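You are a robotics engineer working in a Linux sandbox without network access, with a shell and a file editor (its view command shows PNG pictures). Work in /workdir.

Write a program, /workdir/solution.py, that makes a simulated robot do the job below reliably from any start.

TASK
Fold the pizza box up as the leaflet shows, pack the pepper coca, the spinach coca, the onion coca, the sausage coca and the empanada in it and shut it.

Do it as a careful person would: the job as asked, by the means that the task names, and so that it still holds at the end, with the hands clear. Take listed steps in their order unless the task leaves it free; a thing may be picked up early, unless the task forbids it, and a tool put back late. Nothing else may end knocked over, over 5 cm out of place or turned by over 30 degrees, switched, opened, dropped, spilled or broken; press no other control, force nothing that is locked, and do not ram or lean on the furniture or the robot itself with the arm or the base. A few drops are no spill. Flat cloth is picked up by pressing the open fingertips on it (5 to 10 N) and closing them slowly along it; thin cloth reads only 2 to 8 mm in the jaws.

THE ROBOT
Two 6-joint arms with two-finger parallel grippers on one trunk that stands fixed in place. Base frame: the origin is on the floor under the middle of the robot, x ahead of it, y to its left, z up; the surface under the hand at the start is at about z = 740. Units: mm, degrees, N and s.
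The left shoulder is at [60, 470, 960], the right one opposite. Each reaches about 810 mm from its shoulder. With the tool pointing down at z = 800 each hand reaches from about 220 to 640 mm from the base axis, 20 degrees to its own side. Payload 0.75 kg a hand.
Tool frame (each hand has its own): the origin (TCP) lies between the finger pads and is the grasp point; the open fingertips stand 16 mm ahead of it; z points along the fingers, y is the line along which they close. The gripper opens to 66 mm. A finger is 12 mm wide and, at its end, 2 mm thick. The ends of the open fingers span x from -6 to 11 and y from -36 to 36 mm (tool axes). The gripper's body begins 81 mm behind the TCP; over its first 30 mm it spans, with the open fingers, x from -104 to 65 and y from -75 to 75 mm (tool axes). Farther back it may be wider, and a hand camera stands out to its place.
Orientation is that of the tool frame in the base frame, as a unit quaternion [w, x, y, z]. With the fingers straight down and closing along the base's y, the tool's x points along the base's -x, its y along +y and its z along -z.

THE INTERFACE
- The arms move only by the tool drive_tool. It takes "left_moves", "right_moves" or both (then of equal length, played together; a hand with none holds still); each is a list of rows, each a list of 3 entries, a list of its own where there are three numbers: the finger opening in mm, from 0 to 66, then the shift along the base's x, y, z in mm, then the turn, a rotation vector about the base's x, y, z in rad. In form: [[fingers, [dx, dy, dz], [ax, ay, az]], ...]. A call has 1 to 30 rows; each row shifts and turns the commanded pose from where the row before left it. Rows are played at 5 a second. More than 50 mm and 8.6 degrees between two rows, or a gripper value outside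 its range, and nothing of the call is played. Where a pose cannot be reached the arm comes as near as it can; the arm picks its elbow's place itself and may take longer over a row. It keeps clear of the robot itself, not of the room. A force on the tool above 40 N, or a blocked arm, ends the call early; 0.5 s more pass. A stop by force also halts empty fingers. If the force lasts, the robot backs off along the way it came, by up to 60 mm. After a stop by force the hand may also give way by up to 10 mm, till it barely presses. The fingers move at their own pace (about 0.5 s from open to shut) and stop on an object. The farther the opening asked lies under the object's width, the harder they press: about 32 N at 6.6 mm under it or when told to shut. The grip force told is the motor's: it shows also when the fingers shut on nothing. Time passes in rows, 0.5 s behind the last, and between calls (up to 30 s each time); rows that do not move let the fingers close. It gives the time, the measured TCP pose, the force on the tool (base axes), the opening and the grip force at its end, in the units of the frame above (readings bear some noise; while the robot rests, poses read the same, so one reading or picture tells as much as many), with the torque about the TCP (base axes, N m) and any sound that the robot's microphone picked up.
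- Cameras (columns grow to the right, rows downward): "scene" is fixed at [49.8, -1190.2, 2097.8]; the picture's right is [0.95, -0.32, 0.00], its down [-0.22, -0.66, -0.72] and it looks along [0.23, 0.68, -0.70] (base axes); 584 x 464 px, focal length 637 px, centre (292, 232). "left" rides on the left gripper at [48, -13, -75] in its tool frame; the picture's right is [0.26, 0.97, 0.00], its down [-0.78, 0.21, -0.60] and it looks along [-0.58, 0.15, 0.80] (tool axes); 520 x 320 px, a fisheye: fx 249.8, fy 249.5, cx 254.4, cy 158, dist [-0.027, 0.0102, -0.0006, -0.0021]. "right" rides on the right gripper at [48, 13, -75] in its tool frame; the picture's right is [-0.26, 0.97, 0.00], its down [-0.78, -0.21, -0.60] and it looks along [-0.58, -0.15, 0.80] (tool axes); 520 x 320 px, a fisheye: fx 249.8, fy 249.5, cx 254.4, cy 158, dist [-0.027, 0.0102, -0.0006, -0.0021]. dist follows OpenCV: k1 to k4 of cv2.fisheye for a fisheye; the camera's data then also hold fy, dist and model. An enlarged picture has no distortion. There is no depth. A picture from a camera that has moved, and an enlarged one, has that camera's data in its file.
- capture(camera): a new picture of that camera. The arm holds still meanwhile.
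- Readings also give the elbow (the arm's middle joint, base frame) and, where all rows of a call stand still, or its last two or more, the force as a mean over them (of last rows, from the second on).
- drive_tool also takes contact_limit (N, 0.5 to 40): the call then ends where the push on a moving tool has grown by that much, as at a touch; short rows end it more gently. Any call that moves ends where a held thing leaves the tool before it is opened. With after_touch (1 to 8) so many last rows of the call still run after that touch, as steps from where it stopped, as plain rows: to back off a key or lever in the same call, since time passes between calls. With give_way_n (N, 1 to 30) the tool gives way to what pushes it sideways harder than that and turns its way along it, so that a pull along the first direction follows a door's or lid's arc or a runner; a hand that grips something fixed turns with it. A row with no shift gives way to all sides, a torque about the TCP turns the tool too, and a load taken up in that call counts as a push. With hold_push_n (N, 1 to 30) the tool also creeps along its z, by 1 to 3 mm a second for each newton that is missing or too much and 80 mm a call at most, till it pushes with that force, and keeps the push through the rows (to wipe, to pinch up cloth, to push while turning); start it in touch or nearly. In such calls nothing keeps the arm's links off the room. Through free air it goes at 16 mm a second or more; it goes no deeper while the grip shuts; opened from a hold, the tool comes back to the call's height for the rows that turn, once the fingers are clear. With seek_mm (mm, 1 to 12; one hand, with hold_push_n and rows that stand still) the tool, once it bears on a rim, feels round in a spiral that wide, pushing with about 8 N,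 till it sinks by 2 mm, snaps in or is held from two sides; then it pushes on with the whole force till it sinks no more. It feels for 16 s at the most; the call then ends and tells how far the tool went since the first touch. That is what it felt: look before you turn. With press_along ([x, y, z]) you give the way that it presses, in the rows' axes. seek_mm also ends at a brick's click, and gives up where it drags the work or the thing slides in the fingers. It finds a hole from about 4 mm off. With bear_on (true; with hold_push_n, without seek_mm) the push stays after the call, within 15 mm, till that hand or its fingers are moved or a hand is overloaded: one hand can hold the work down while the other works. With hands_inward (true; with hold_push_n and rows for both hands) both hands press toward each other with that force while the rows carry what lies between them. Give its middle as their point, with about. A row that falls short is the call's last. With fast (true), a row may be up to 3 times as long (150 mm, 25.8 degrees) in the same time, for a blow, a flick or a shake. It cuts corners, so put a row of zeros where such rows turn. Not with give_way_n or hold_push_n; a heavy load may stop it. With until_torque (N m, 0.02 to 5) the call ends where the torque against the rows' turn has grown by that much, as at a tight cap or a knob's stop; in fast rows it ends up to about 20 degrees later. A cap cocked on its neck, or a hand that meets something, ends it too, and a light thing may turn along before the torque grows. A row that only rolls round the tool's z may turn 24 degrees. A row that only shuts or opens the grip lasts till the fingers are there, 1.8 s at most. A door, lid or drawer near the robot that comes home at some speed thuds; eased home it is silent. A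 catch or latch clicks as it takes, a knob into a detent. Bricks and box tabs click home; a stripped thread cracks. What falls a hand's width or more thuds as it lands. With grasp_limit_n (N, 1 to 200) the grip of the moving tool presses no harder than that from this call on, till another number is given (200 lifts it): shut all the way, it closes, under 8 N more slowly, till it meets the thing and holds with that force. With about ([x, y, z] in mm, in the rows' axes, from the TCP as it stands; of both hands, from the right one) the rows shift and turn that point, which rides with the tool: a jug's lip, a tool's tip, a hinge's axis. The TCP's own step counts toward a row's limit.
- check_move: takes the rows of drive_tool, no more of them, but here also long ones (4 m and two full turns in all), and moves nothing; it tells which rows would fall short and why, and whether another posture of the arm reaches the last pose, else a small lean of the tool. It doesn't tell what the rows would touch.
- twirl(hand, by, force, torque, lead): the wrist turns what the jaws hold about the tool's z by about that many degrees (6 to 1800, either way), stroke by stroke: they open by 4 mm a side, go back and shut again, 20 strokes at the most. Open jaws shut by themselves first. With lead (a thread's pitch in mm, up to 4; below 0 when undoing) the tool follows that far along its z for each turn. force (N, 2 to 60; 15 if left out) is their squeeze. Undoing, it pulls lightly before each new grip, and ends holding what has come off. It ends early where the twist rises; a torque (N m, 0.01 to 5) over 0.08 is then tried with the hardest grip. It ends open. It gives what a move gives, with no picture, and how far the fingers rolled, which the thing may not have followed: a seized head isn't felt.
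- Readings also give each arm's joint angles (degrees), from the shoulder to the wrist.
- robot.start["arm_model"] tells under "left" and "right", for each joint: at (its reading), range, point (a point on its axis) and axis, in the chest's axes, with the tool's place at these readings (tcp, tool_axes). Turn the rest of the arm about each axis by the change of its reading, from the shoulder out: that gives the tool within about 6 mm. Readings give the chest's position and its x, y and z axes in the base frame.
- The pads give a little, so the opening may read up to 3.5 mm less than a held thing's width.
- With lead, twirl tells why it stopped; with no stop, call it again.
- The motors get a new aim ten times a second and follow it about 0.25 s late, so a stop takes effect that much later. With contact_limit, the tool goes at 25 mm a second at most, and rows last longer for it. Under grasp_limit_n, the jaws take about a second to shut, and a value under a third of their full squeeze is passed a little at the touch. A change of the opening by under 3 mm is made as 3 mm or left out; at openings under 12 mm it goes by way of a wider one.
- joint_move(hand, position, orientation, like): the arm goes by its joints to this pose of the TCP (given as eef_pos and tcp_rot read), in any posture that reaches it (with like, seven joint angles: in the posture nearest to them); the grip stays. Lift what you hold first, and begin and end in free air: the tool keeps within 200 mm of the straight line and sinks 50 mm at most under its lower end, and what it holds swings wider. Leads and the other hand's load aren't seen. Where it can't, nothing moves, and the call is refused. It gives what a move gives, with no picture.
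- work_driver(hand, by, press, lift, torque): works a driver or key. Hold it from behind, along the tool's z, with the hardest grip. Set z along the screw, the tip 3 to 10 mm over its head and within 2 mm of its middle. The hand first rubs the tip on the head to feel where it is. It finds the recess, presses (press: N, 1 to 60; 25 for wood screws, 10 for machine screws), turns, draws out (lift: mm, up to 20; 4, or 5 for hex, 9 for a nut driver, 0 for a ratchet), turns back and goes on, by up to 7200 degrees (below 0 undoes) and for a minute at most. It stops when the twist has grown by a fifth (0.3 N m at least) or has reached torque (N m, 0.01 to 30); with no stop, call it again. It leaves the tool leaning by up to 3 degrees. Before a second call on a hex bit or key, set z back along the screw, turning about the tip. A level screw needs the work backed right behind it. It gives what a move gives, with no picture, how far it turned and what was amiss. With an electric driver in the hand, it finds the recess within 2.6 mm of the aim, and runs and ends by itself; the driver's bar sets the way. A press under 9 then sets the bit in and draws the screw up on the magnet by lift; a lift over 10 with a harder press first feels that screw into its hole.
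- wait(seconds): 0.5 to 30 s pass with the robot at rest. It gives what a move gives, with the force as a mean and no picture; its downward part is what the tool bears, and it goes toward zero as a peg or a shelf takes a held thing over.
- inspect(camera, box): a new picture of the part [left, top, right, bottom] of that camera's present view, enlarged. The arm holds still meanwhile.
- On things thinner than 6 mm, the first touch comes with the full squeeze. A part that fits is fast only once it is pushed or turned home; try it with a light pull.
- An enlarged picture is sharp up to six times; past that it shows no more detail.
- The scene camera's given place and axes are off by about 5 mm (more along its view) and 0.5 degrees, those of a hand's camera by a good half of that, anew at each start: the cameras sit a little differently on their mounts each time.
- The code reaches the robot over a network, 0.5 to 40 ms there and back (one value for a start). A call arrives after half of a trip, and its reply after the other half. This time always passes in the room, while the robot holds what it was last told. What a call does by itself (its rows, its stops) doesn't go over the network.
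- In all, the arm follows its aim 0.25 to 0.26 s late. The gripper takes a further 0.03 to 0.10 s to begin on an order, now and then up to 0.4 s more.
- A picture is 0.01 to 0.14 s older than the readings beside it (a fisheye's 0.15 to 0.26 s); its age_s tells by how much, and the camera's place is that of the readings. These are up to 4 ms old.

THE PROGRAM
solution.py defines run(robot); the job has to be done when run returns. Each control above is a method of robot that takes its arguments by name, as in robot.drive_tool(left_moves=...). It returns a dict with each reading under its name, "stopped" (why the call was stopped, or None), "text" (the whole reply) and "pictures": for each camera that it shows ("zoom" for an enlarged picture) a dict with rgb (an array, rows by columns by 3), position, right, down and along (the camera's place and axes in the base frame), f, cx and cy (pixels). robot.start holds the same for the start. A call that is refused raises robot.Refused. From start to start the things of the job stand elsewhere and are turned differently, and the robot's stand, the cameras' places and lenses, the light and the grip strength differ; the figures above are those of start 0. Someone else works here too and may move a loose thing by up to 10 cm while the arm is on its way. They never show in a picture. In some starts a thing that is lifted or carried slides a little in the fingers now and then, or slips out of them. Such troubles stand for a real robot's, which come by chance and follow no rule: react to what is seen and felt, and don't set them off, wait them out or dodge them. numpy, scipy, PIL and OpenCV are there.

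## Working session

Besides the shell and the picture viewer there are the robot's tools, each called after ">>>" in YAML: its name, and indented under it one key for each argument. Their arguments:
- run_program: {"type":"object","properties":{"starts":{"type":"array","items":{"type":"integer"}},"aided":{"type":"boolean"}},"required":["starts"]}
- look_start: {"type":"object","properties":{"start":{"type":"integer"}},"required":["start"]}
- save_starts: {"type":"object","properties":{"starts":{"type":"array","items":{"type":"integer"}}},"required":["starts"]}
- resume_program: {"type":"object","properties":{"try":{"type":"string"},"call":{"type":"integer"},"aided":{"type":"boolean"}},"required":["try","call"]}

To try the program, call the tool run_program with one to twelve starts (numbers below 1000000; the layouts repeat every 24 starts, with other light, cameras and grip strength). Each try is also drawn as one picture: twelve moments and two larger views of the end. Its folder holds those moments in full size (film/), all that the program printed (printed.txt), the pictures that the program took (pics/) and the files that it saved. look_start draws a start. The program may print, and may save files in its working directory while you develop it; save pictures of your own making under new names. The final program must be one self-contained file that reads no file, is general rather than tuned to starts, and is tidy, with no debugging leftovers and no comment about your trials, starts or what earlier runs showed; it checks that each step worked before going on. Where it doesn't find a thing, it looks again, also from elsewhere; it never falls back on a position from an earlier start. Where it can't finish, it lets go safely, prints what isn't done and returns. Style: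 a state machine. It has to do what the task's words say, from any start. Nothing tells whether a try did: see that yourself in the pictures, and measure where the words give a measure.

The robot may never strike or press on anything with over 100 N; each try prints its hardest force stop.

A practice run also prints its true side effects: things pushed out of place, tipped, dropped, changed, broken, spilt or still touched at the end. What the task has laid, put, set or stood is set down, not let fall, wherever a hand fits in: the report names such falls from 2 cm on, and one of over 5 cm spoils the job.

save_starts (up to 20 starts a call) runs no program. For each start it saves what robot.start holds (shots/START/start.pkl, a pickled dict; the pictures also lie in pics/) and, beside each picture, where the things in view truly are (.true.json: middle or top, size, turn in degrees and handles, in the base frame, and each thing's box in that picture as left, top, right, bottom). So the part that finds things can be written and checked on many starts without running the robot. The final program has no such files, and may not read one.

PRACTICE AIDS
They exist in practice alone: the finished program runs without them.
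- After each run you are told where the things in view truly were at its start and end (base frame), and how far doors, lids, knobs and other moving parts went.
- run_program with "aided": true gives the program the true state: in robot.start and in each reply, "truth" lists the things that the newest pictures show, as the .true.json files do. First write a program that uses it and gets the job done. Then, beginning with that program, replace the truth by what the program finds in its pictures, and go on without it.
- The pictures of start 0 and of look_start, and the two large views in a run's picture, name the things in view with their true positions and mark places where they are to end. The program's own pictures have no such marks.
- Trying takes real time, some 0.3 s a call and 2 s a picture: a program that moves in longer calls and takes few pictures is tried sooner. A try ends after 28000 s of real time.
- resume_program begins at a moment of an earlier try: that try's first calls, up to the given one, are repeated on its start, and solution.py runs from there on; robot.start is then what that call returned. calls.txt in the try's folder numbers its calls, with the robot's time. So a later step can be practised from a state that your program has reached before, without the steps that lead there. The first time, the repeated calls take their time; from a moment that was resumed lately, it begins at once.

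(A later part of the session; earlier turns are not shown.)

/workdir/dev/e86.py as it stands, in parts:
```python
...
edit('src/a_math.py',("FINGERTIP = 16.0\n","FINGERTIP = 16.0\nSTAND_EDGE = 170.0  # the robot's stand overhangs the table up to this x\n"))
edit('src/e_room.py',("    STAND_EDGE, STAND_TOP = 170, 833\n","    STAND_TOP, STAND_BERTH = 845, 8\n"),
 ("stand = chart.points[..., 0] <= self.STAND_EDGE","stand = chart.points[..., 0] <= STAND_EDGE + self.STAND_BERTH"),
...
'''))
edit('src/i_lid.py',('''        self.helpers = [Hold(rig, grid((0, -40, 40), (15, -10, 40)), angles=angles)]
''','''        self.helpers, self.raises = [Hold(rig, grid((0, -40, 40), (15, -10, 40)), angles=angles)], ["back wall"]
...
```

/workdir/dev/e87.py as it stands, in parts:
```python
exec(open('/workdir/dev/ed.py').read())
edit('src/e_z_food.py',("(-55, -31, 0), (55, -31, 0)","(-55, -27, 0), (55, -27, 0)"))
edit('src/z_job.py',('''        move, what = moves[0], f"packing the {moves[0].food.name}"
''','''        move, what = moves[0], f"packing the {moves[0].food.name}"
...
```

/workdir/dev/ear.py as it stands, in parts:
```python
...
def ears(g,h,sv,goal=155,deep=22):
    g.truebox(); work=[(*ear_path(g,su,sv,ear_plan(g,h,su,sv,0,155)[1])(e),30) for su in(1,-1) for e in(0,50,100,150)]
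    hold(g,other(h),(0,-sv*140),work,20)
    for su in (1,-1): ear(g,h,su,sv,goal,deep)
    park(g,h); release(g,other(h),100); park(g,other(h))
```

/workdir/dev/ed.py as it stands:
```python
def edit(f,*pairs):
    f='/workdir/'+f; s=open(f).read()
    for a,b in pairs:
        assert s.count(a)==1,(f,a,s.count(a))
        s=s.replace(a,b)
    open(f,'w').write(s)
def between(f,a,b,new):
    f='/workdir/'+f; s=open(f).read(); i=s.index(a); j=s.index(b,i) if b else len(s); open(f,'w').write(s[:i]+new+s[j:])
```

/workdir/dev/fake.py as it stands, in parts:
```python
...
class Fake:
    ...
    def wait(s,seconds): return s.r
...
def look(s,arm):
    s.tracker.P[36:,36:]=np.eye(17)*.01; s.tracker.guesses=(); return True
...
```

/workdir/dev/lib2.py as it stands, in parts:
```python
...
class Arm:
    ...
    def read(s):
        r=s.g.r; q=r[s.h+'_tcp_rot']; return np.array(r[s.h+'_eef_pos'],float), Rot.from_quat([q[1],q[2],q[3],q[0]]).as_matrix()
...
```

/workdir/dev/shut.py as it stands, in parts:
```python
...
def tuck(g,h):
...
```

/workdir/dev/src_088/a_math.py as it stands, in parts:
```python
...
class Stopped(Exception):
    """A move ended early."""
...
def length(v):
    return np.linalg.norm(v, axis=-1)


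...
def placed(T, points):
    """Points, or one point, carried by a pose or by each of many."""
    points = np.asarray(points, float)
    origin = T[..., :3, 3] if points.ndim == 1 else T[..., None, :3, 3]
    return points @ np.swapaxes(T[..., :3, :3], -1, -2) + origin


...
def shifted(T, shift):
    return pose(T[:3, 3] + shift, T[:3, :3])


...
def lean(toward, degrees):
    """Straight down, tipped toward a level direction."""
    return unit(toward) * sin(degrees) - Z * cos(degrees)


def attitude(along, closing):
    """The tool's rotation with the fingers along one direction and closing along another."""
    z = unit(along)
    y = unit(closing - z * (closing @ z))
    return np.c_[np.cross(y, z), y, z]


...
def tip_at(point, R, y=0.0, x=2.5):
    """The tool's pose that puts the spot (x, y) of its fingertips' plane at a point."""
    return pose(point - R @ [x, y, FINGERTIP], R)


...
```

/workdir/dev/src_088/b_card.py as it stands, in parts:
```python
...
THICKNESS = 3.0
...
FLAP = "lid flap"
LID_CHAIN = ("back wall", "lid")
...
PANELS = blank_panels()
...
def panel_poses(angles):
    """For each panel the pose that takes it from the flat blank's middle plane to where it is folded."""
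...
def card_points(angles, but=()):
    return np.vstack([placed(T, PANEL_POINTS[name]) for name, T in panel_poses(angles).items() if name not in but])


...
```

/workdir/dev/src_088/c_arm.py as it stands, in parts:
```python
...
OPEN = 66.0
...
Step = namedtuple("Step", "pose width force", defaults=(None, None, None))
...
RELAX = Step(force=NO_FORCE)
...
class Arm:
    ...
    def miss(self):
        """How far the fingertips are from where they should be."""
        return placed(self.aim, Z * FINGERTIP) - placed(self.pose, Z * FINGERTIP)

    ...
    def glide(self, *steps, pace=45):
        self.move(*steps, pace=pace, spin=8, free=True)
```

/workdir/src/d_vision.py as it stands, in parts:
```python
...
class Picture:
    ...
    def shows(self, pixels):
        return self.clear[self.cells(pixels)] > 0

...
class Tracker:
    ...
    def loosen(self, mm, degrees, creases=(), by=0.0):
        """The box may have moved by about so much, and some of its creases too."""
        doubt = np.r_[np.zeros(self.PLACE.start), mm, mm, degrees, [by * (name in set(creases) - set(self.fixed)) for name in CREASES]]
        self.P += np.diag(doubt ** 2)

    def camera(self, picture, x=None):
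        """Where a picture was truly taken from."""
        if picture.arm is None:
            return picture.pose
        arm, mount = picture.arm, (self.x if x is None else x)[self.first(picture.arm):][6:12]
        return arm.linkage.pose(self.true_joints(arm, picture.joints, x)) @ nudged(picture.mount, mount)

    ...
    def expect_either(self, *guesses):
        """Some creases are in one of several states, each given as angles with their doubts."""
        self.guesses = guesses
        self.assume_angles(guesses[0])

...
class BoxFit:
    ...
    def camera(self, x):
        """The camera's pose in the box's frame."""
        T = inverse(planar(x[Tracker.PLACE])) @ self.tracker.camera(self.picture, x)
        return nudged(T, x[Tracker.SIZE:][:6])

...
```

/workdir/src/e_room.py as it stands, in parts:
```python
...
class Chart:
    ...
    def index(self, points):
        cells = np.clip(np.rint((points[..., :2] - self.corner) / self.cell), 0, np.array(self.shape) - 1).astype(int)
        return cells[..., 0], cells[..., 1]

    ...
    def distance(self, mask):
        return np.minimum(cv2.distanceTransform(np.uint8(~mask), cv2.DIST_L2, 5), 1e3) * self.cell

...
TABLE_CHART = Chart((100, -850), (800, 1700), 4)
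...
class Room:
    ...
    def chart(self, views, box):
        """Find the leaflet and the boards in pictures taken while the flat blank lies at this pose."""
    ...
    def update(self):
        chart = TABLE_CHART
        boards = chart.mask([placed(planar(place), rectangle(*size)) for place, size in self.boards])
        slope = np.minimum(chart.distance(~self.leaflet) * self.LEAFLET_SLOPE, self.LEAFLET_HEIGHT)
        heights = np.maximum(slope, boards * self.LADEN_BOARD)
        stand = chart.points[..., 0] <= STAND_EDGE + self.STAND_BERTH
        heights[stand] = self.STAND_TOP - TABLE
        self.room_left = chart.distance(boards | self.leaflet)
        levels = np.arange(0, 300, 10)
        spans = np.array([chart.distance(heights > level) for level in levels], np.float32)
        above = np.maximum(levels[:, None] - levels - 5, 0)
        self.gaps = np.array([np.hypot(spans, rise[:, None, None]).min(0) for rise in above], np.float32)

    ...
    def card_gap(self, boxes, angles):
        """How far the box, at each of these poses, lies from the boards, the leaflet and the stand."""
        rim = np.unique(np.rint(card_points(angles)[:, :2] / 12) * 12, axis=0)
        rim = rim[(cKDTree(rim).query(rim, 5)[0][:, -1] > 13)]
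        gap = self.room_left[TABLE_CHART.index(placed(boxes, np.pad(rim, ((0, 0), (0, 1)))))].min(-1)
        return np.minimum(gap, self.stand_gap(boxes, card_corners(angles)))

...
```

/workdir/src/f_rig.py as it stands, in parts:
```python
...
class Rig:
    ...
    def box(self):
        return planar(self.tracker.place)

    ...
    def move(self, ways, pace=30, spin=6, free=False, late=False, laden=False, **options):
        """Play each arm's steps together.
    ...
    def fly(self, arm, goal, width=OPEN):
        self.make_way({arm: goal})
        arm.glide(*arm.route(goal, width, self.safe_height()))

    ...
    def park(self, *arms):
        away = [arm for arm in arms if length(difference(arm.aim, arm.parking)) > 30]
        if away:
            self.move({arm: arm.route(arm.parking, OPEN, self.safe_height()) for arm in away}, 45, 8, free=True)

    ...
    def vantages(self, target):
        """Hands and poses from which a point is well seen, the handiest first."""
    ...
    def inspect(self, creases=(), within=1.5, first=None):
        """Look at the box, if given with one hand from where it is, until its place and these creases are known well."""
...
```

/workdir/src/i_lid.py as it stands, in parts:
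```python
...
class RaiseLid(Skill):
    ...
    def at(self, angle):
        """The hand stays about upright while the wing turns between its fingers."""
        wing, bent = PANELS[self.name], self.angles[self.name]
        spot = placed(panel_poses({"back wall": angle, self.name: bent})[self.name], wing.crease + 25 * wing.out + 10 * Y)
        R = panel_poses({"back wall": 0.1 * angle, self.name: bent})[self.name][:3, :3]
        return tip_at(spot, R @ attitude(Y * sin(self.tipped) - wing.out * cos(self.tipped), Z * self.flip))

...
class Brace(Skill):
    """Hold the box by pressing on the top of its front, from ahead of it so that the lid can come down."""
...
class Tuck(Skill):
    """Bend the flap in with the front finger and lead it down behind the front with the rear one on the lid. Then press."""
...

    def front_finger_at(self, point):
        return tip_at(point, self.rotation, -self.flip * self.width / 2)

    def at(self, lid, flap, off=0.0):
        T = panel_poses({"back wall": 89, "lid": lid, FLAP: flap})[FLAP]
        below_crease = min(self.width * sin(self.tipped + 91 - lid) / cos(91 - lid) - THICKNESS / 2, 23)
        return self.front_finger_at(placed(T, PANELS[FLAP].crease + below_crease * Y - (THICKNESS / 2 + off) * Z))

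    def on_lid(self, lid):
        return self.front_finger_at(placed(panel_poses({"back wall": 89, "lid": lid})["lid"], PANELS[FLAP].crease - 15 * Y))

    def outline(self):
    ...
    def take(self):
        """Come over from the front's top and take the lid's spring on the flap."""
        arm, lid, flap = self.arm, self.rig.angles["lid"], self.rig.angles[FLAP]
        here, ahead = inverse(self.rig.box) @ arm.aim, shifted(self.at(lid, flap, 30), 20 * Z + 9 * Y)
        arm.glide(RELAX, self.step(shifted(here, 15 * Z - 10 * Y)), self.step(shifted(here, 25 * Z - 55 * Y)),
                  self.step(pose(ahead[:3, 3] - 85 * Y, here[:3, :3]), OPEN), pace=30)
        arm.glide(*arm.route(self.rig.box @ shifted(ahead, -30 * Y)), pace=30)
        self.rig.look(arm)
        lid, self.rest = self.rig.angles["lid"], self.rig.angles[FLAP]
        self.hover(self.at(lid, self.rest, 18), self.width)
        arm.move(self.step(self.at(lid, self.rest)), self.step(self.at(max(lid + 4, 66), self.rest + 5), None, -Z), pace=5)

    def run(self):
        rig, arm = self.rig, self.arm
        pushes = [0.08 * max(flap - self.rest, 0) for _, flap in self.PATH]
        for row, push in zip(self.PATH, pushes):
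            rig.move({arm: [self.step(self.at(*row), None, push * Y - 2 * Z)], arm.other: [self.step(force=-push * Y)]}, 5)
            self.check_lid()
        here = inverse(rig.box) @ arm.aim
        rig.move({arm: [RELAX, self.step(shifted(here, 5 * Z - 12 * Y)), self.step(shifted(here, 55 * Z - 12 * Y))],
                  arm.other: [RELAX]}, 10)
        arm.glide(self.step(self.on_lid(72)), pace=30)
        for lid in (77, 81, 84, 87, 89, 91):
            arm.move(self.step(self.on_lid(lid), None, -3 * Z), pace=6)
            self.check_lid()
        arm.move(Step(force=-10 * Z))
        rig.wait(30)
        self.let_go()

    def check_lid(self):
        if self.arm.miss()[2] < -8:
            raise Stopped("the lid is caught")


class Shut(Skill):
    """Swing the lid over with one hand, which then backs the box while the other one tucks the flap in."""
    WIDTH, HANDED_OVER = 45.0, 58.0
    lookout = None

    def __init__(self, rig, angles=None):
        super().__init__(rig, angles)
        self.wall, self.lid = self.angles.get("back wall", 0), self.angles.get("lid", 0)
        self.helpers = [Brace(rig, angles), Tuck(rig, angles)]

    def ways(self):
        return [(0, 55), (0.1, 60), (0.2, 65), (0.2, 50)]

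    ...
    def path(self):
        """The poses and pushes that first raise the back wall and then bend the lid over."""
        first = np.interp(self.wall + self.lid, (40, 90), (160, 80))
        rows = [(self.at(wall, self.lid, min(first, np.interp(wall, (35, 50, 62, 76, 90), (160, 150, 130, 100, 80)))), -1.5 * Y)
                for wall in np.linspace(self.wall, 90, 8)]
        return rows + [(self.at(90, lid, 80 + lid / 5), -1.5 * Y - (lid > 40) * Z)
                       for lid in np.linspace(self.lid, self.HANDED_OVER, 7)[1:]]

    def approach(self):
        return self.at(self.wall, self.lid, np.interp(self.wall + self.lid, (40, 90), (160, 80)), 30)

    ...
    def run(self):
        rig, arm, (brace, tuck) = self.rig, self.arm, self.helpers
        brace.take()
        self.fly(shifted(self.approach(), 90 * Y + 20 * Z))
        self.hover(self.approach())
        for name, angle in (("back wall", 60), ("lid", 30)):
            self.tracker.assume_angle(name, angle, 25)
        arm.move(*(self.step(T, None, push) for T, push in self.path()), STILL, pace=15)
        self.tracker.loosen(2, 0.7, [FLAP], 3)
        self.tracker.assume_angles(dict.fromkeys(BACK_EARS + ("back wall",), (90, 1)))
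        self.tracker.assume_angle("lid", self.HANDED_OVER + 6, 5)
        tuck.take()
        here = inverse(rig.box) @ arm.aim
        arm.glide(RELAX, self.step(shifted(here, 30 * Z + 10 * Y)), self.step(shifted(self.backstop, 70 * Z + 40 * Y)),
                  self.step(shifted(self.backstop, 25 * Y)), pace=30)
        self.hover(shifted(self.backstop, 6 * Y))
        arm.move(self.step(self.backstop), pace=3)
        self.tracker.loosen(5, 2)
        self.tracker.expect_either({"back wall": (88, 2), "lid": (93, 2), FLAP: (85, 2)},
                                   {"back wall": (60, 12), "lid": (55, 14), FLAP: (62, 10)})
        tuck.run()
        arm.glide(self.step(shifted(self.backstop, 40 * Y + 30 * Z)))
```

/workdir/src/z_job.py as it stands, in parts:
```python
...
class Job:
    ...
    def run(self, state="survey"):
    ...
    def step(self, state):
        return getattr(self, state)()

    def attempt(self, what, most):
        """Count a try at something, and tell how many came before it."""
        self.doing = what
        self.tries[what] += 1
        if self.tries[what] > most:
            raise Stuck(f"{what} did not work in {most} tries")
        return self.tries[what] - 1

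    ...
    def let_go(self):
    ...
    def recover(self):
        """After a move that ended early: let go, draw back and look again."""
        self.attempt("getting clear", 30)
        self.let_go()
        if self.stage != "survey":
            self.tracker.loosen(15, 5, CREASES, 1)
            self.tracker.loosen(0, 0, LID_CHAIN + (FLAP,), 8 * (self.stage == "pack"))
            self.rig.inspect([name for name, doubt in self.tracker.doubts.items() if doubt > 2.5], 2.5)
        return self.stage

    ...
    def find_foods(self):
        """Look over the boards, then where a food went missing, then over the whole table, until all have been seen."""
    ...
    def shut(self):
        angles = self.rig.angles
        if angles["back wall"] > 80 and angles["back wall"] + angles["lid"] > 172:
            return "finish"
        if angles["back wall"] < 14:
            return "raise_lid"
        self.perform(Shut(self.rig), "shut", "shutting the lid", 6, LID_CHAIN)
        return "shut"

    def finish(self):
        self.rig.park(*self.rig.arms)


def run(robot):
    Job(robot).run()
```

```bash
cd /workdir && grep -H NOFIT runs/090*/say.txt | grep -v start87 | cut -c10-100 | sed 's/.say.txt//' | awk '{print $NF}' | sort | uniq -c; cat > /tmp/e2.py <<'EOF'
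exec(open('/workdir/dev/ed.py').read())
edit('src/e_room.py',
('''        self.room_left = chart.distance(boards | self.leaflet)
''','''        self.room_left = chart.distance(boards | self.leaflet) - chart.distance(~(boards | self.leaflet))
'''),
('''        rim = np.unique(np.rint(card_points(angles)[:, :2] / 12) * 12, axis=0)
        rim = rim[(cKDTree(rim).query(rim, 5)[0][:, -1] > 13)]
        gap = self.room_left[TABLE_CHART.index(placed(boxes, np.pad(rim, ((0, 0), (0, 1)))))].min(-1)
''','''        footprint = np.unique(np.rint(card_points(angles) * [1, 1, 0] / 12) * 12, axis=0)
        gap = self.room_left[TABLE_CHART.index(placed(boxes, footprint))].min(-1)
'''))
edit('src/i_lid.py',
('''        return self.front_finger_at(placed(panel_poses({"back wall": 89, "lid": lid})["lid"], PANELS[FLAP].crease - 15 * Y))
''','''        """More upright and open, with the rear fingertip still on the lid and the front one ahead of the box."""
        T = panel_poses({"back wall": 89, "lid": lid})["lid"]
        spot = placed(T, PANELS[FLAP].crease - 0.95 * self.width * Y - THICKNESS / 2 * Z)
        return tip_at(spot, attitude(lean(Y, self.tipped - 12), Y * self.flip), self.flip * OPEN / 2)
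'''),
('''    def front_finger_at(self, point):
        return tip_at(point, self.rotation, -self.flip * self.width / 2)

''',''),
('''        return self.front_finger_at(placed(T, PANELS[FLAP].crease + below_crease * Y - (THICKNESS / 2 + off) * Z))
''','''        spot = placed(T, PANELS[FLAP].crease + below_crease * Y - (THICKNESS / 2 + off) * Z)
        return tip_at(spot, self.rotation, -self.flip * self.width / 2)
'''),
('''        self.rig.look(arm)
        lid, self.rest''','''        if not self.rig.look(arm):
            self.tracker.loosen(15, 4, LID_CHAIN, 8)
            if not self.rig.look(arm):
                raise Stopped("the lid is not where it should be")
        lid, self.rest'''),
('''    WIDTH, HANDED_OVER = 45.0, 58.0
''','''    WIDTH, HANDED_OVER = 45.0, 58.0
    SHUT, SPRUNG = {"back wall": (88, 2), "lid": (93, 2), FLAP: (85, 2)}, {"back wall": (50, 6), "lid": (50, 10), FLAP: (68, 7)}
'''),
('''        self.helpers = [Brace(rig, angles), Tuck(rig, angles)]
''','''        self.helpers = [Brace(rig, angles), Tuck(rig, angles)]
        # A lid that is bent already is pushed near its crease, or its wings would jam on the ears.
        self.first = np.interp(self.wall + self.lid, (40, 90), (160, 80)) if self.lid < 40 else 8
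'''),
('''        first = np.interp(self.wall + self.lid, (40, 90), (160, 80))
        rows = [(self.at(wall, self.lid, min(first, np.interp(wall, (35, 50, 62, 76, 90), (160, 150, 130, 100, 80)))), -1.5 * Y)
                for wall in np.linspace(self.wall, 90, 8)]
        return rows + [(self.at(90, lid, 80 + lid / 5), -1.5 * Y - (lid > 40) * Z)
                       for lid in np.linspace(self.lid, self.HANDED_OVER, 7)[1:]]
''','''        walls = np.linspace(self.wall, 90, 8)
        alongs = np.minimum(self.first, np.interp(walls, (35, 50, 62, 76, 90), (160, 150, 130, 100, 80)))
        bending = np.linspace((self.lid, alongs[-1]), (self.HANDED_OVER, 92), 7)[1:]
        return ([(self.at(wall, self.lid, along), -1.5 * Y) for wall, along in zip(walls, alongs)]
                + [(self.at(90, lid, along), -1.5 * Y - (lid > 40) * Z) for lid, along in bending])
'''),
('''self.at(self.wall, self.lid, np.interp(self.wall + self.lid, (40, 90), (160, 80)), 30)''','''self.at(self.wall, self.lid, self.first, 30)'''),
('''        self.tracker.expect_either({"back wall": (88, 2), "lid": (93, 2), FLAP: (85, 2)},
                                   {"back wall": (60, 12), "lid": (55, 14), FLAP: (62, 10)})
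        tuck.run()
        arm.glide(self.step(shifted(self.backstop, 40 * Y + 30 * Z)))
''','''        self.tracker.expect_either(self.SHUT, self.SPRUNG)
        tuck.run()
        arm.glide(self.step(shifted(self.backstop, 80 * Y + 50 * Z)), pace=20)
        rig.park(*rig.arms)
'''))
between('src/i_lid.py','''        pushes = [0.08''','class Shut(Skill):','''        for lid, flap in self.PATH:
            push = np.interp(lid, (72, 75), (0.08, 0.055)) * max(flap - self.rest, 0) * Y
            weight = np.interp(lid, (72, 84), (2, 5.5)) * Z
            rig.move({arm: [self.step(self.at(lid, flap), None, push - weight)], arm.other: [self.step(force=-push)]}, 5)
            self.check_way()
        rig.move({arm: [self.step(self.on_lid(84), OPEN, -weight)], arm.other: [RELAX]}, 8, late=True)
        for lid in (87, 90, 92):
            arm.move(self.step(self.on_lid(lid)), pace=5)
            self.check_way()
        arm.move(Step(force=-10 * Z))
        rig.wait(30)
        self.let_go()

    def check_way(self):
        if length(self.arm.miss()) > 18:
            raise Stopped("the lid is caught")


''')
edit('src/z_job.py',
('''        self.let_go()
        if self.stage != "survey":
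''','''        self.let_go()
        if self.stage == "shut":
            self.rig.park(*self.rig.arms)
        if self.stage != "survey":
'''),
('''> 172:
            return "finish"
''','''> 172:
            return "check_lid"
'''),
('''    def finish(self):
''','''    def check_lid(self):
        """The box looks shut; make sure that no food shows."""
        rig, middle = self.rig, placed(self.rig.box, THICKNESS * Z)
        self.attempt("checking the lid", 8)
        for arm, view in islice(rig.vantages(middle), 1):
            rig.fly(arm, view)
            picture = rig.picture(arm)
            if len(find_foods(picture, self.tracker.camera(picture), middle, 160)) > 1:
                self.tracker.loosen(25, 6)
                self.tracker.expect_either(Shut.SPRUNG)
                rig.inspect(LID_CHAIN, 2.5, arm)
                return "shut"
        return "finish"

    def finish(self):
'''))
EOF
python3 /tmp/e2.py && sh b.sh && cat dev/fake.py | cut -c1-220
```

```text
      8 fit_blank:792<survey
      2 look:1335<inspect<perform
"offline dry run: ideal arms, no pictures; creases follow the priors"
import sys,pickle,time; st=int(sys.argv[1]); src=open('/workdir/solution.py').read(); exec(src)
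import json,os; os.chdir('/tmp'); T={}
for c in ('scene','left','right'):
    for t in json.load(open(f'/workdir/shots/{st}/pics/000_{c}.true.json'))['things']: T[t['name']]=t
class Fake:
    class Refused(Exception): pass
    def __init__(s): s.start=pickle.load(open(f'/workdir/shots/{st}/start.pkl','rb')); s.r={k:v for k,v in s.start.items() if k!='pictures'}
    def drive_tool(s,**kw):
        r=dict(s.r)
        for h in('left','right'):
            rows=kw.get(h+'_moves')
            if not rows: continue
            assert len(rows)<=30; p=np.array(r[h+'_eef_pos']); R=Rotation.from_quat(np.roll(r[h+'_tcp_rot'],-1))
            for w,d,a in rows: assert 0<=w<=66 and length(d)<50 and length(a)<.15; p=p+d; R=Rotation.from_rotvec(a)*R
            r[h+'_eef_pos']=p; r[h+'_tcp_rot']=np.roll(R.as_quat(),1); r[h+'_width']=max(w,3); r[h+'_grip_force']=10; r[h+'_contact_force']=[0,0,30]; r['time']+=len(rows)/5
        s.r=r; return r
    def wait(s,seconds): return s.r
JOINT_STIFFNESS*=1e4; JOINT_FRICTION*=0
def survey(s):
    b=T['pizza box']; s.tracker.assume_place([*b['centre'][:2],b['yaw']],1,.1); p=Picture(s.rig.robot.start['pictures']['scene']); s.rig.room.chart([(p,p.pose)],s.rig.box); s.rig.room.boards=[]
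    for names,size in ((('pepper coca','spinach coca','onion coca'),(265,100)),(('sausage coca','empanada'),(180,100))):
        F=[np.array(T[n]['centre']) for n in names if n in T]
        if len(F)==len(names): d=F[-1]-F[0]; s.rig.room.boards.append((np.r_[np.mean(F,0)[:2],bearing(d[1],d[0])],size))
    s.rig.room.update(); return 'fold_sides'
Job.survey=survey
def look(s,arm):
    s.tracker.P[36:,36:]=np.eye(17)*.01; s.tracker.guesses=(); return True
Rig.look=look
def after(cls,f):
    old=cls.run
    def run(s):
        say(cls.__name__,getattr(s,'name',''),s.arm.name,round(float(s.rig.comfort(s.arm,s.rig.box@np.array(s.outline()))),1)) if V else 0; old(s)
        for n,a in f(s).items(): s.tracker.assume_angle(n,a,.1)
    cls.run=run
V=len(sys.argv)>2
after(Pry,lambda s:{s.name:17}); after(Press,lambda s:{s.name:springback(s.goal)+7*(s.seconds>0),**{e:-40 for e in CREASES if PANELS[e].parent==s.name}}); after(Twist,lambda s:{s.name:86 if 'front' in s.name else 98})
after(Front,lambda s:setattr(s.rig,'clicks',2) or {'front wall':90,'wall top':80,'inner wall':99}); after(RaiseLid,lambda s:{}); after(Grip,lambda s:{}); after(Shut,lambda s:{'back wall':89,'lid':92})
if os.path.exists('/workdir/dev/fake2.py'): exec(open('/workdir/dev/fake2.py').read())
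_p=print; print=lambda *a:0; run(Fake()); last=None; out=[]
for l in _TXT:
    w=l.split()
    if V: _p(l)
    elif '>' in w[1] and 'CRASH' not in l:
        if w[2:5]!=last: out.append(f"{w[1].split('>')[0].replace('fold_','')}({','.join(w[2:5])})"); last=w[2:5]
    elif not V: out.append(l.strip().split('\n')[-1][-100:])
_p(st,*out)
```

```bash
cd /workdir; ls; wc -l src/*.py; cat b.sh; cat dev/fake.py
```

```text
__pycache__
b.sh
dev
last.sh
mont.py
p.sh
pics
runs
shots
solution.py
src
start0
view
   146 src/a_math.py
   157 src/b_card.py
   248 src/c_arm.py
   382 src/d_vision.py
   147 src/e_room.py
   121 src/e_z_food.py
   200 src/f_rig.py
   532 src/g_skills.py
   154 src/h_front.py
   197 src/i_lid.py
   164 src/i_pack.py
   334 src/z_job.py
  2782 total
cd /workdir; cat src/*.py dev/shim.py > solution.py; for l in "$@"; do echo "$l" >> solution.py; done; python3 -m py_compile solution.py
"offline dry run: ideal arms, no pictures; creases follow the priors"
import sys,pickle,time; st=int(sys.argv[1]); src=open('/workdir/solution.py').read(); exec(src)
import json,os; os.chdir('/tmp'); T={}
for c in ('scene','left','right'):
    for t in json.load(open(f'/workdir/shots/{st}/pics/000_{c}.true.json'))['things']: T[t['name']]=t
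class Fake:
    class Refused(Exception): pass
    def __init__(s): s.start=pickle.load(open(f'/workdir/shots/{st}/start.pkl','rb')); s.r={k:v for k,v in s.start.items() if k!='pictures'}
    def drive_tool(s,**kw):
        r=dict(s.r)
        for h in('left','right'):
            rows=kw.get(h+'_moves')
            if not rows: continue
            assert len(rows)<=30; p=np.array(r[h+'_eef_pos']); R=Rotation.from_quat(np.roll(r[h+'_tcp_rot'],-1))
            for w,d,a in rows: assert 0<=w<=66 and length(d)<50 and length(a)<.15; p=p+d; R=Rotation.from_rotvec(a)*R
            r[h+'_eef_pos']=p; r[h+'_tcp_rot']=np.roll(R.as_quat(),1); r[h+'_width']=max(w,3); r[h+'_grip_force']=10; r[h+'_contact_force']=[0,0,30]; r['time']+=len(rows)/5
        s.r=r; return r
    def wait(s,seconds): return s.r
JOINT_STIFFNESS*=1e4; JOINT_FRICTION*=0
def survey(s):
    b=T['pizza box']; s.tracker.assume_place([*b['centre'][:2],b['yaw']],1,.1); p=Picture(s.rig.robot.start['pictures']['scene']); s.rig.room.chart([(p,p.pose)],s.rig.box); s.rig.room.boards=[]
    for names,size in ((('pepper coca','spinach coca','onion coca'),(265,100)),(('sausage coca','empanada'),(180,100))):
        F=[np.array(T[n]['centre']) for n in names if n in T]
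        if len(F)==len(names): d=F[-1]-F[0]; s.rig.room.boards.append((np.r_[np.mean(F,0)[:2],bearing(d[1],d[0])],size))
    s.rig.room.update(); return 'fold_sides'
Job.survey=survey
def look(s,arm):
    s.tracker.P[36:,36:]=np.eye(17)*.01; s.tracker.guesses=(); return True
Rig.look=look
def after(cls,f):
    old=cls.run
    def run(s):
        say(cls.__name__,getattr(s,'name',''),s.arm.name,round(float(s.rig.comfort(s.arm,s.rig.box@np.array(s.outline()))),1)) if V else 0; old(s)
        for n,a in f(s).items(): s.tracker.assume_angle(n,a,.1)
    cls.run=run
V=len(sys.argv)>2
after(Pry,lambda s:{s.name:17}); after(Press,lambda s:{s.name:springback(s.goal)+7*(s.seconds>0),**{e:-40 for e in CREASES if PANELS[e].parent==s.name}}); after(Twist,lambda s:{s.name:86 if 'front' in s.name else 98})
after(Front,lambda s:setattr(s.rig,'clicks',2) or {'front wall':90,'wall top':80,'inner wall':99}); after(RaiseLid,lambda s:{}); after(Grip,lambda s:{}); after(Shut,lambda s:{'back wall':89,'lid':92})
if os.path.exists('/workdir/dev/fake2.py'): exec(open('/workdir/dev/fake2.py').read())
_p=print; print=lambda *a:0; run(Fake()); last=None; out=[]
for l in _TXT:
    w=l.split()
    if V: _p(l)
    elif '>' in w[1] and 'CRASH' not in l:
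        if w[2:5]!=last: out.append(f"{w[1].split('>')[0].replace('fold_','')}({','.join(w[2:5])})"); last=w[2:5]
    elif not V: out.append(l.strip().split('\n')[-1][-100:])
_p(st,*out)
```

```bash
cd /workdir; cat src/z_job.py
```

```text
# ---------------------------------------------------------------- the job

class Job:
    """The state machine. Each state looks at what is done, does one step and names the next state."""
    AT_EASE = 0.35
    STAGES = {"survey": "finding the blank", "fold_sides": "the sides", "fold_ears": "the ears", "fold_front": "the front",
              "fold_wings": "the wings", "fold_flap": "the flap", "raise_lid": "raising the lid",
              "pack": "packing", "shut": "shutting the lid"}

    def __init__(self, robot):
        self.rig = Rig(robot)
        self.tracker = self.rig.tracker
        self.tries, self.force_stops, self.bends = Counter(), Counter(), {}
        self.stage, self.doing, self.trouble, self.last_seen = "survey", None, None, []

    def run(self, state="survey"):
        while state:
            self.stage = state if state in self.STAGES else self.stage
            try:
                state = self.step(state)
            except Stopped as stop:
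                self.force_stops[self.doing] += "force" in str(stop)
                state = "recover"
            except Stuck as stuck:
                self.trouble, state = stuck, "give_up"

    def step(self, state):
        return getattr(self, state)()

    def attempt(self, what, most):
        """Count a try at something, and tell how many came before it."""
        self.doing = what
        self.tries[what] += 1
        if self.tries[what] > most:
            raise Stuck(f"{what} did not work in {most} tries")
        return self.tries[what] - 1

    def once_before(self, what, preparation):
        """Tells whether a preparation is still allowed before the next try at something, and counts it."""
        key = preparation, what, self.tries[what]
        self.tries[key] += 1
        return self.tries[key] == 1

    # ---- troubles

    def let_go(self):
        rig = self.rig
        for arm in rig.arms:
            arm.fixed_lag, arm.holding = None, False
        low = [arm for arm in rig.arms if arm.aim[2, 3] < rig.safe_height() - 10]
        if low:
            rig.move({arm: [Step(None, max(arm.width + 14 * (arm.reading("grip_force") > 1), 24), NO_FORCE), STILL] for arm in low})
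            rig.move({arm: [Step(backed(arm.aim, 60))] for arm in low}, 15, free=True)

    def recover(self):
        """After a move that ended early: let go, draw back and look again."""
        self.attempt("getting clear", 30)
        self.let_go()
        if self.stage == "shut":
            self.rig.park(*self.rig.arms)
        if self.stage != "survey":
            self.tracker.loosen(15, 5, CREASES, 1)
            self.tracker.loosen(0, 0, LID_CHAIN + (FLAP,), 8 * (self.stage == "pack"))
            self.rig.inspect([name for name, doubt in self.tracker.doubts.items() if doubt > 2.5], 2.5)
        return self.stage

    def give_up(self):
        with suppress(Stopped):
            self.let_go()
            self.rig.park(*self.rig.arms)
        print(f"Not done: {', '.join(list(self.STAGES.values())[list(self.STAGES).index(self.stage):])} ({self.trouble}).")

    # ---- finding things

    def survey(self):
        """Find the blank, learn the arms' offsets on it, and chart the table."""
        rig, aside = self.rig, 40 * self.attempt("finding the blank", 3)
        self.tracker.forget()
        pictures = [rig.picture(arm) for arm in rig.arms]
        for y, tipped in ((170 + aside, -12), (170 + aside, 15), (450, 18), (420, -8)):
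            views = {arm: pose((330 + 3 * tipped, y * arm.side, 1060), attitude(lean(X, tipped), Y)) for arm in rig.arms}
            rig.move({arm: arm.route(view, OPEN) for arm, view in views.items()}, 45, 8, free=True)
            pictures += [rig.picture(arm) for arm in rig.arms]
        scene = Picture(rig.robot.capture(camera="scene")["pictures"]["scene"])
        places = find_blank([(view, self.tracker.camera(view)) for view in [scene] + pictures[:6]])
        if not self.tracker.fit_blank(places, pictures[2:6] + pictures[:2]):
            return "survey"
        rig.room.chart([(picture, self.tracker.camera(picture)) for picture in pictures], rig.box)
        if not all(self.calibrate(arm) for arm in rig.arms):
            return "survey"
        rig.room.chart([(picture, self.tracker.camera(picture)) for picture in pictures], rig.box)
        return "fold_sides"

    def calibrate(self, arm):
        """Look at the blank in several postures. Tells whether it was found where it was expected."""
        rig, found = self.rig, 0
        spots = placed(rig.box, grid((-40, 0, 40), range(-100, 260, 20), (0,)))
        spot = spots[(abs(length((spots - arm.linkage.shoulder)[:, :2]) - 470) + abs(spots[:, 0] - 380) / 3).argmin()]
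        for shift, tipped, roll in (((-20, 50, 140), 0, 0), ((30, 20, 130), 10, -50), ((0, 0, 110), 10, 50)):
            point = spot + np.multiply(shift, [1, arm.side, 1])
            rig.fly(arm, pose(point, arm.natural(point, tipped) @ turn(Z, roll * arm.side)))
            found += rig.look(arm)
        rig.park(arm)
        return found >= 2

    # ---- finding a place to work

    def ahead(self, group):
        """The moves of a group, which one place of the box should suit, and those of the next group."""
        rig, sides = self.rig, dict.fromkeys(SIDES, 93)
        tray = dict.fromkeys(SIDES + FRONT_EARS + BACK_EARS + FRONT_CHAIN, 90)
        creased = {**tray, **dict.fromkeys(WINGS, 95), FLAP: 60}
        groups = {"sides": [skill for name in SIDES for skill in (Pry(rig, name, {}), Press(rig, name, angles={}))],
                  "ears": [Twist(rig, name, angles={**sides, name: -40}) for name in FRONT_EARS + BACK_EARS],
                  "front": [Front(rig, sides)],
                  "wings": [skill for name in WINGS + (FLAP,) for skill in (Pry(rig, name, tray), Press(rig, name, angles=tray))],
                  "lid": [RaiseLid(rig, creased)],
                  "pack": self.packing(),
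                  "shut": [Shut(rig, {**creased, "back wall": 25})]}
        return [skills for skills in list(groups.values())[list(groups).index(group):] if skills][:2]

    def perform(self, skill, group, what, most, creases=(), within=1.5):
        """Make a move and look at these creases, or first bring the box to where it can be made. Tells which."""
        rig = self.rig
        if not self.tracker.knows(creases, 3) and self.once_before(what, "looking"):
            rig.inspect(creases, 2.5)
            return False
        variety = self.tries[what] // 2
        possible = skill.choose(rig.box, variety)
        now = skill.comfort(rig.box[None])[0] if possible else 0
        if now < self.AT_EASE and (self.once_before(what, "moving the box") or not possible):
            if self.move_box_for(skill, group, now):
                return False
            if not skill.choose(rig.box, variety):
                raise Stuck(f"there is no place for {what}")
        self.attempt(what, most)
        skill.run()
        rig.inspect(creases, within, skill.lookout)
        return True

    def move_box_for(self, skill, group, now):
        """Bring the box to a better place for a move and for those that follow. Tells whether there is one."""
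        rig, here = self.rig, self.tracker.place
        places = grid(range(330, 450, 10), range(-260, 261, 20), 180 * np.round(here[2] / 180) + np.arange(-30, 31, 7.5))
        gap = np.min([rig.room.card_gap(planar(here + (places - here) * share), rig.angles) + 20 * (1 - share)
                      for share in (0.33, 0.67, 1)], 0)
        places, gap = places[gap > 10], gap[gap > 10]
        comfort = np.minimum(skill.comfort(planar(places)), 1)
        keep = np.flatnonzero(comfort > max(min(comfort.max(initial=0) - 0.3, 0.6), now + 0.15))
        keep = keep[::len(keep) // 250 + 1]
        places, merit = places[keep], (3 * comfort + np.minimum(gap, 30) / 30)[keep]
        for weight, skills in zip((1, 0.3), self.ahead(group)):
            merit += weight * sum(np.clip(other.comfort(planar(places)), 0, 1) for other in skills)
        merit -= length((places - here) * [1, 1, 3]) / 300
        places = places[np.argsort(-merit)]
        while len(places):
            if skill.choose(planar(places[0])) and self.move_box(places[0]):
                return True
            places = places[length((places - places[0]) * [1, 1, 3]) > 30]
        return False

    def move_box(self, place):
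        """Bring the box to a place, or some of the way there. Tells whether the hands could."""
        rig = self.rig
        way = np.r_[placed(inverse(rig.box), np.r_[place[:2], TABLE])[:2], place[2] - self.tracker.place[2]]
        for share in (1, 0.6, 0.3):
            for mover in (Grip(rig, (40, 0, 60), way * share), Drag(rig, way * share)):
                if mover.choose(rig.box):
                    self.attempt("moving the box", 25)
                    mover.run()
                    rig.inspect()
                    return True
        return False

    # ---- folding

    def bend_for(self, name, rest, first):
        """How far to bend a crease so that it comes to rest at an angle, learning from the last try."""
        last, now = self.bends.get(name), self.rig.angles[name]
        return first if last is None else last + (rest - now) / 0.63 * (abs(rest - now) < 15)

    def fold_flaps(self, names, group, least, rest, first_bend, seconds):
        """One step in folding the sides, the wings or the flap. Tells whether they all stand far enough."""
        rig, angles = self.rig, self.rig.angles
        todo = [name for name in names if angles[name] < least]
        if not todo:
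            return True
        name = min(todo, key=lambda name: angles[name] > 7)
        if angles[name] < 7:
            what = f"lifting the {name}"
            self.perform(Pry(rig, name, pressing=30 - 2.5 * (self.force_stops[what] % 3)), group, what, 10, [name], 2)
        else:
            press = Press(rig, name, self.bend_for(name, rest, first_bend), seconds)
            if self.perform(press, group, f"folding the {name}", 7, [name], 1):
                self.bends[name] = press.goal
        return False

    def fold_sides(self):
        return "fold_ears" if self.fold_flaps(SIDES, "sides", 92, 96, 156, 60) else "fold_sides"

    def fold_ears(self):
        angles = self.rig.angles
        todo = [name for name in FRONT_EARS + BACK_EARS if angles[name] < (78 if name in FRONT_EARS else 89)]
        if not todo:
            return "fold_front"
        name, what = todo[0], f"folding the {todo[0]}"
        self.perform(Twist(self.rig, name, min(168 + 4 * self.tries[what], 180)), "ears", what, 6, [name])
        return "fold_ears"

    def fold_front(self):
        """Done when both tabs have clicked, or when the front has stayed rolled through several tries."""
        rig, what = self.rig, "rolling the front"
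        wall, top, inner = (rig.angles[name] for name in FRONT_CHAIN)
        rolled = wall > 84 and top + inner > 165
        if rig.is_locked or rolled and self.tries[what] >= 4:
            self.tracker.fix(Front.LOCKED)
            return "fold_wings"
        if wall < 15 and min(rig.angles[name] for name in FRONT_EARS) < 75:
            return "fold_ears"
        for name in SIDES:
            standing = f"standing the {name} upright"
            if rig.angles[name] < 90.5 and not rolled and self.tries[standing] <= self.tries[what]:
                self.perform(Grip(rig, (40, 0, 60), sides=[name]), "front", standing, 9, [name])
                return "fold_front"
        self.perform(Front(rig), "front", what, 7, FRONT_CHAIN, 2.5)
        return "fold_front"

    def fold_wings(self):
        return "fold_flap" if self.fold_flaps(WINGS, "wings", 93, 97, 154, 30) else "fold_wings"

    def fold_flap(self):
        return "raise_lid" if self.fold_flaps([FLAP], "wings", 53, 60, 108, 0) else "fold_flap"

    def raise_lid(self):
        if self.rig.angles["back wall"] > 15:
            return "pack"
        self.perform(RaiseLid(self.rig), "lid", "raising the lid", 5, LID_CHAIN)
        return "raise_lid"

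    # ---- packing

    def find_foods(self):
        """Look over the boards, then where a food went missing, then over the whole table, until all have been seen."""
        rig = self.rig
        turn = self.attempt("finding the food", 12)
        spots = self.last_seen[::-1] + [np.r_[place[:2], TABLE + BOARD] for place, _ in rig.room.boards]
        spots += [placed(rig.box, THICKNESS * Z)] + list(grid((400, 600), (-600, -400, -200, 0, 200, 400, 600), (TABLE + 5,)))
        for spot in spots:
            views = list(rig.vantages(spot))
            for arm, view in (views[turn % 2:] + views)[:2]:
                if len(rig.foods) + len(rig.packed) < len(FOODS):
                    rig.fly(arm, view)
                    rig.look_for_foods(arm, spot)
        return "pack"

    def packing(self):
        """A move for each food that is still to be packed: the first to the middle, the others each to their own side."""
        rig = self.rig
        foods = [rig.foods[name] for name in FOODS if name in rig.foods]
        free = free_places(rig.packed.values())
        first = int(not rig.packed)
        pairs = [*zip(foods[:first], free), *zip(sorted(foods[first:], key=lambda food: food.place[1]),
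                                                 sorted(free[first:], key=lambda place: placed(rig.box, place * [1, 1, 0])[1]))]
        return [Pack(rig, *pair) for pair in sorted(pairs, key=lambda pair: FOODS.index(pair[0].name))]

    def pack(self):
        rig = self.rig
        if len(rig.packed) == len(FOODS):
            return "check_tray"
        if len(rig.packed) + len(rig.foods) < len(FOODS):
            return "find_foods"
        moves = self.packing()
        hardest = min(moves, key=lambda move: move.comfort(rig.box[None])[0])
        now = max(hardest.comfort(rig.box[None])[0], 0)
        if now < self.AT_EASE and self.once_before("packing", "moving the box"):
            self.move_box_for(hardest, "pack", now)
            return "pack"
        move, what = moves[0], f"packing the {moves[0].food.name}"
        if not move.choose(rig.box):
            elsewhere = [Pack(rig, move.food, place) for place in free_places(rig.packed.values())]
            move = next((other for other in elsewhere if other.choose(rig.box)), move)
        if rig.in_tray(move.food) is not None and (self.tries[what] > 3 or not move.choose(rig.box)):
            rig.accept(move.food)
            return "pack"
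        move.wary = self.tries[what] < 2
        try:
            if self.perform(move, "pack", what, 8):
                rig.look_for_foods(move.arm, placed(rig.box, np.r_[move.place[:2], THICKNESS]), 100)
        finally:
            self.last_seen = [move.food.pose[:3, 3]] + [np.r_[arm.pose[:2, 3], TABLE + 5] for arm in [move.arm] if arm]
        return "pack"

    def check_tray(self):
        rig, middle = self.rig, placed(self.rig.box, THICKNESS * Z)
        if self.attempt("checking the tray", 20) < 3:
            for arm, view in islice(rig.vantages(middle), 1):
                rig.fly(arm, view)
                rig.look_for_foods(arm, middle)
        self.tracker.loosen(0, 0, LID_CHAIN, 3)
        return "pack" if rig.foods else "shut"

    # ---- shutting

    def shut(self):
        angles = self.rig.angles
        if angles["back wall"] > 80 and angles["back wall"] + angles["lid"] > 172:
            return "check_lid"
        if angles["back wall"] < 14:
            return "raise_lid"
        self.perform(Shut(self.rig), "shut", "shutting the lid", 6, LID_CHAIN)
        return "shut"

    def check_lid(self):
        """The box looks shut; make sure that no food shows."""
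        rig, middle = self.rig, placed(self.rig.box, THICKNESS * Z)
        self.attempt("checking the lid", 8)
        for arm, view in islice(rig.vantages(middle), 1):
            rig.fly(arm, view)
            picture = rig.picture(arm)
            if len(find_foods(picture, self.tracker.camera(picture), middle, 160)) > 1:
                self.tracker.loosen(25, 6)
                self.tracker.expect_either(Shut.SPRUNG)
                rig.inspect(LID_CHAIN, 2.5, arm)
                return "shut"
        return "finish"

    def finish(self):
        self.rig.park(*self.rig.arms)


def run(robot):
    Job(robot).run()
```

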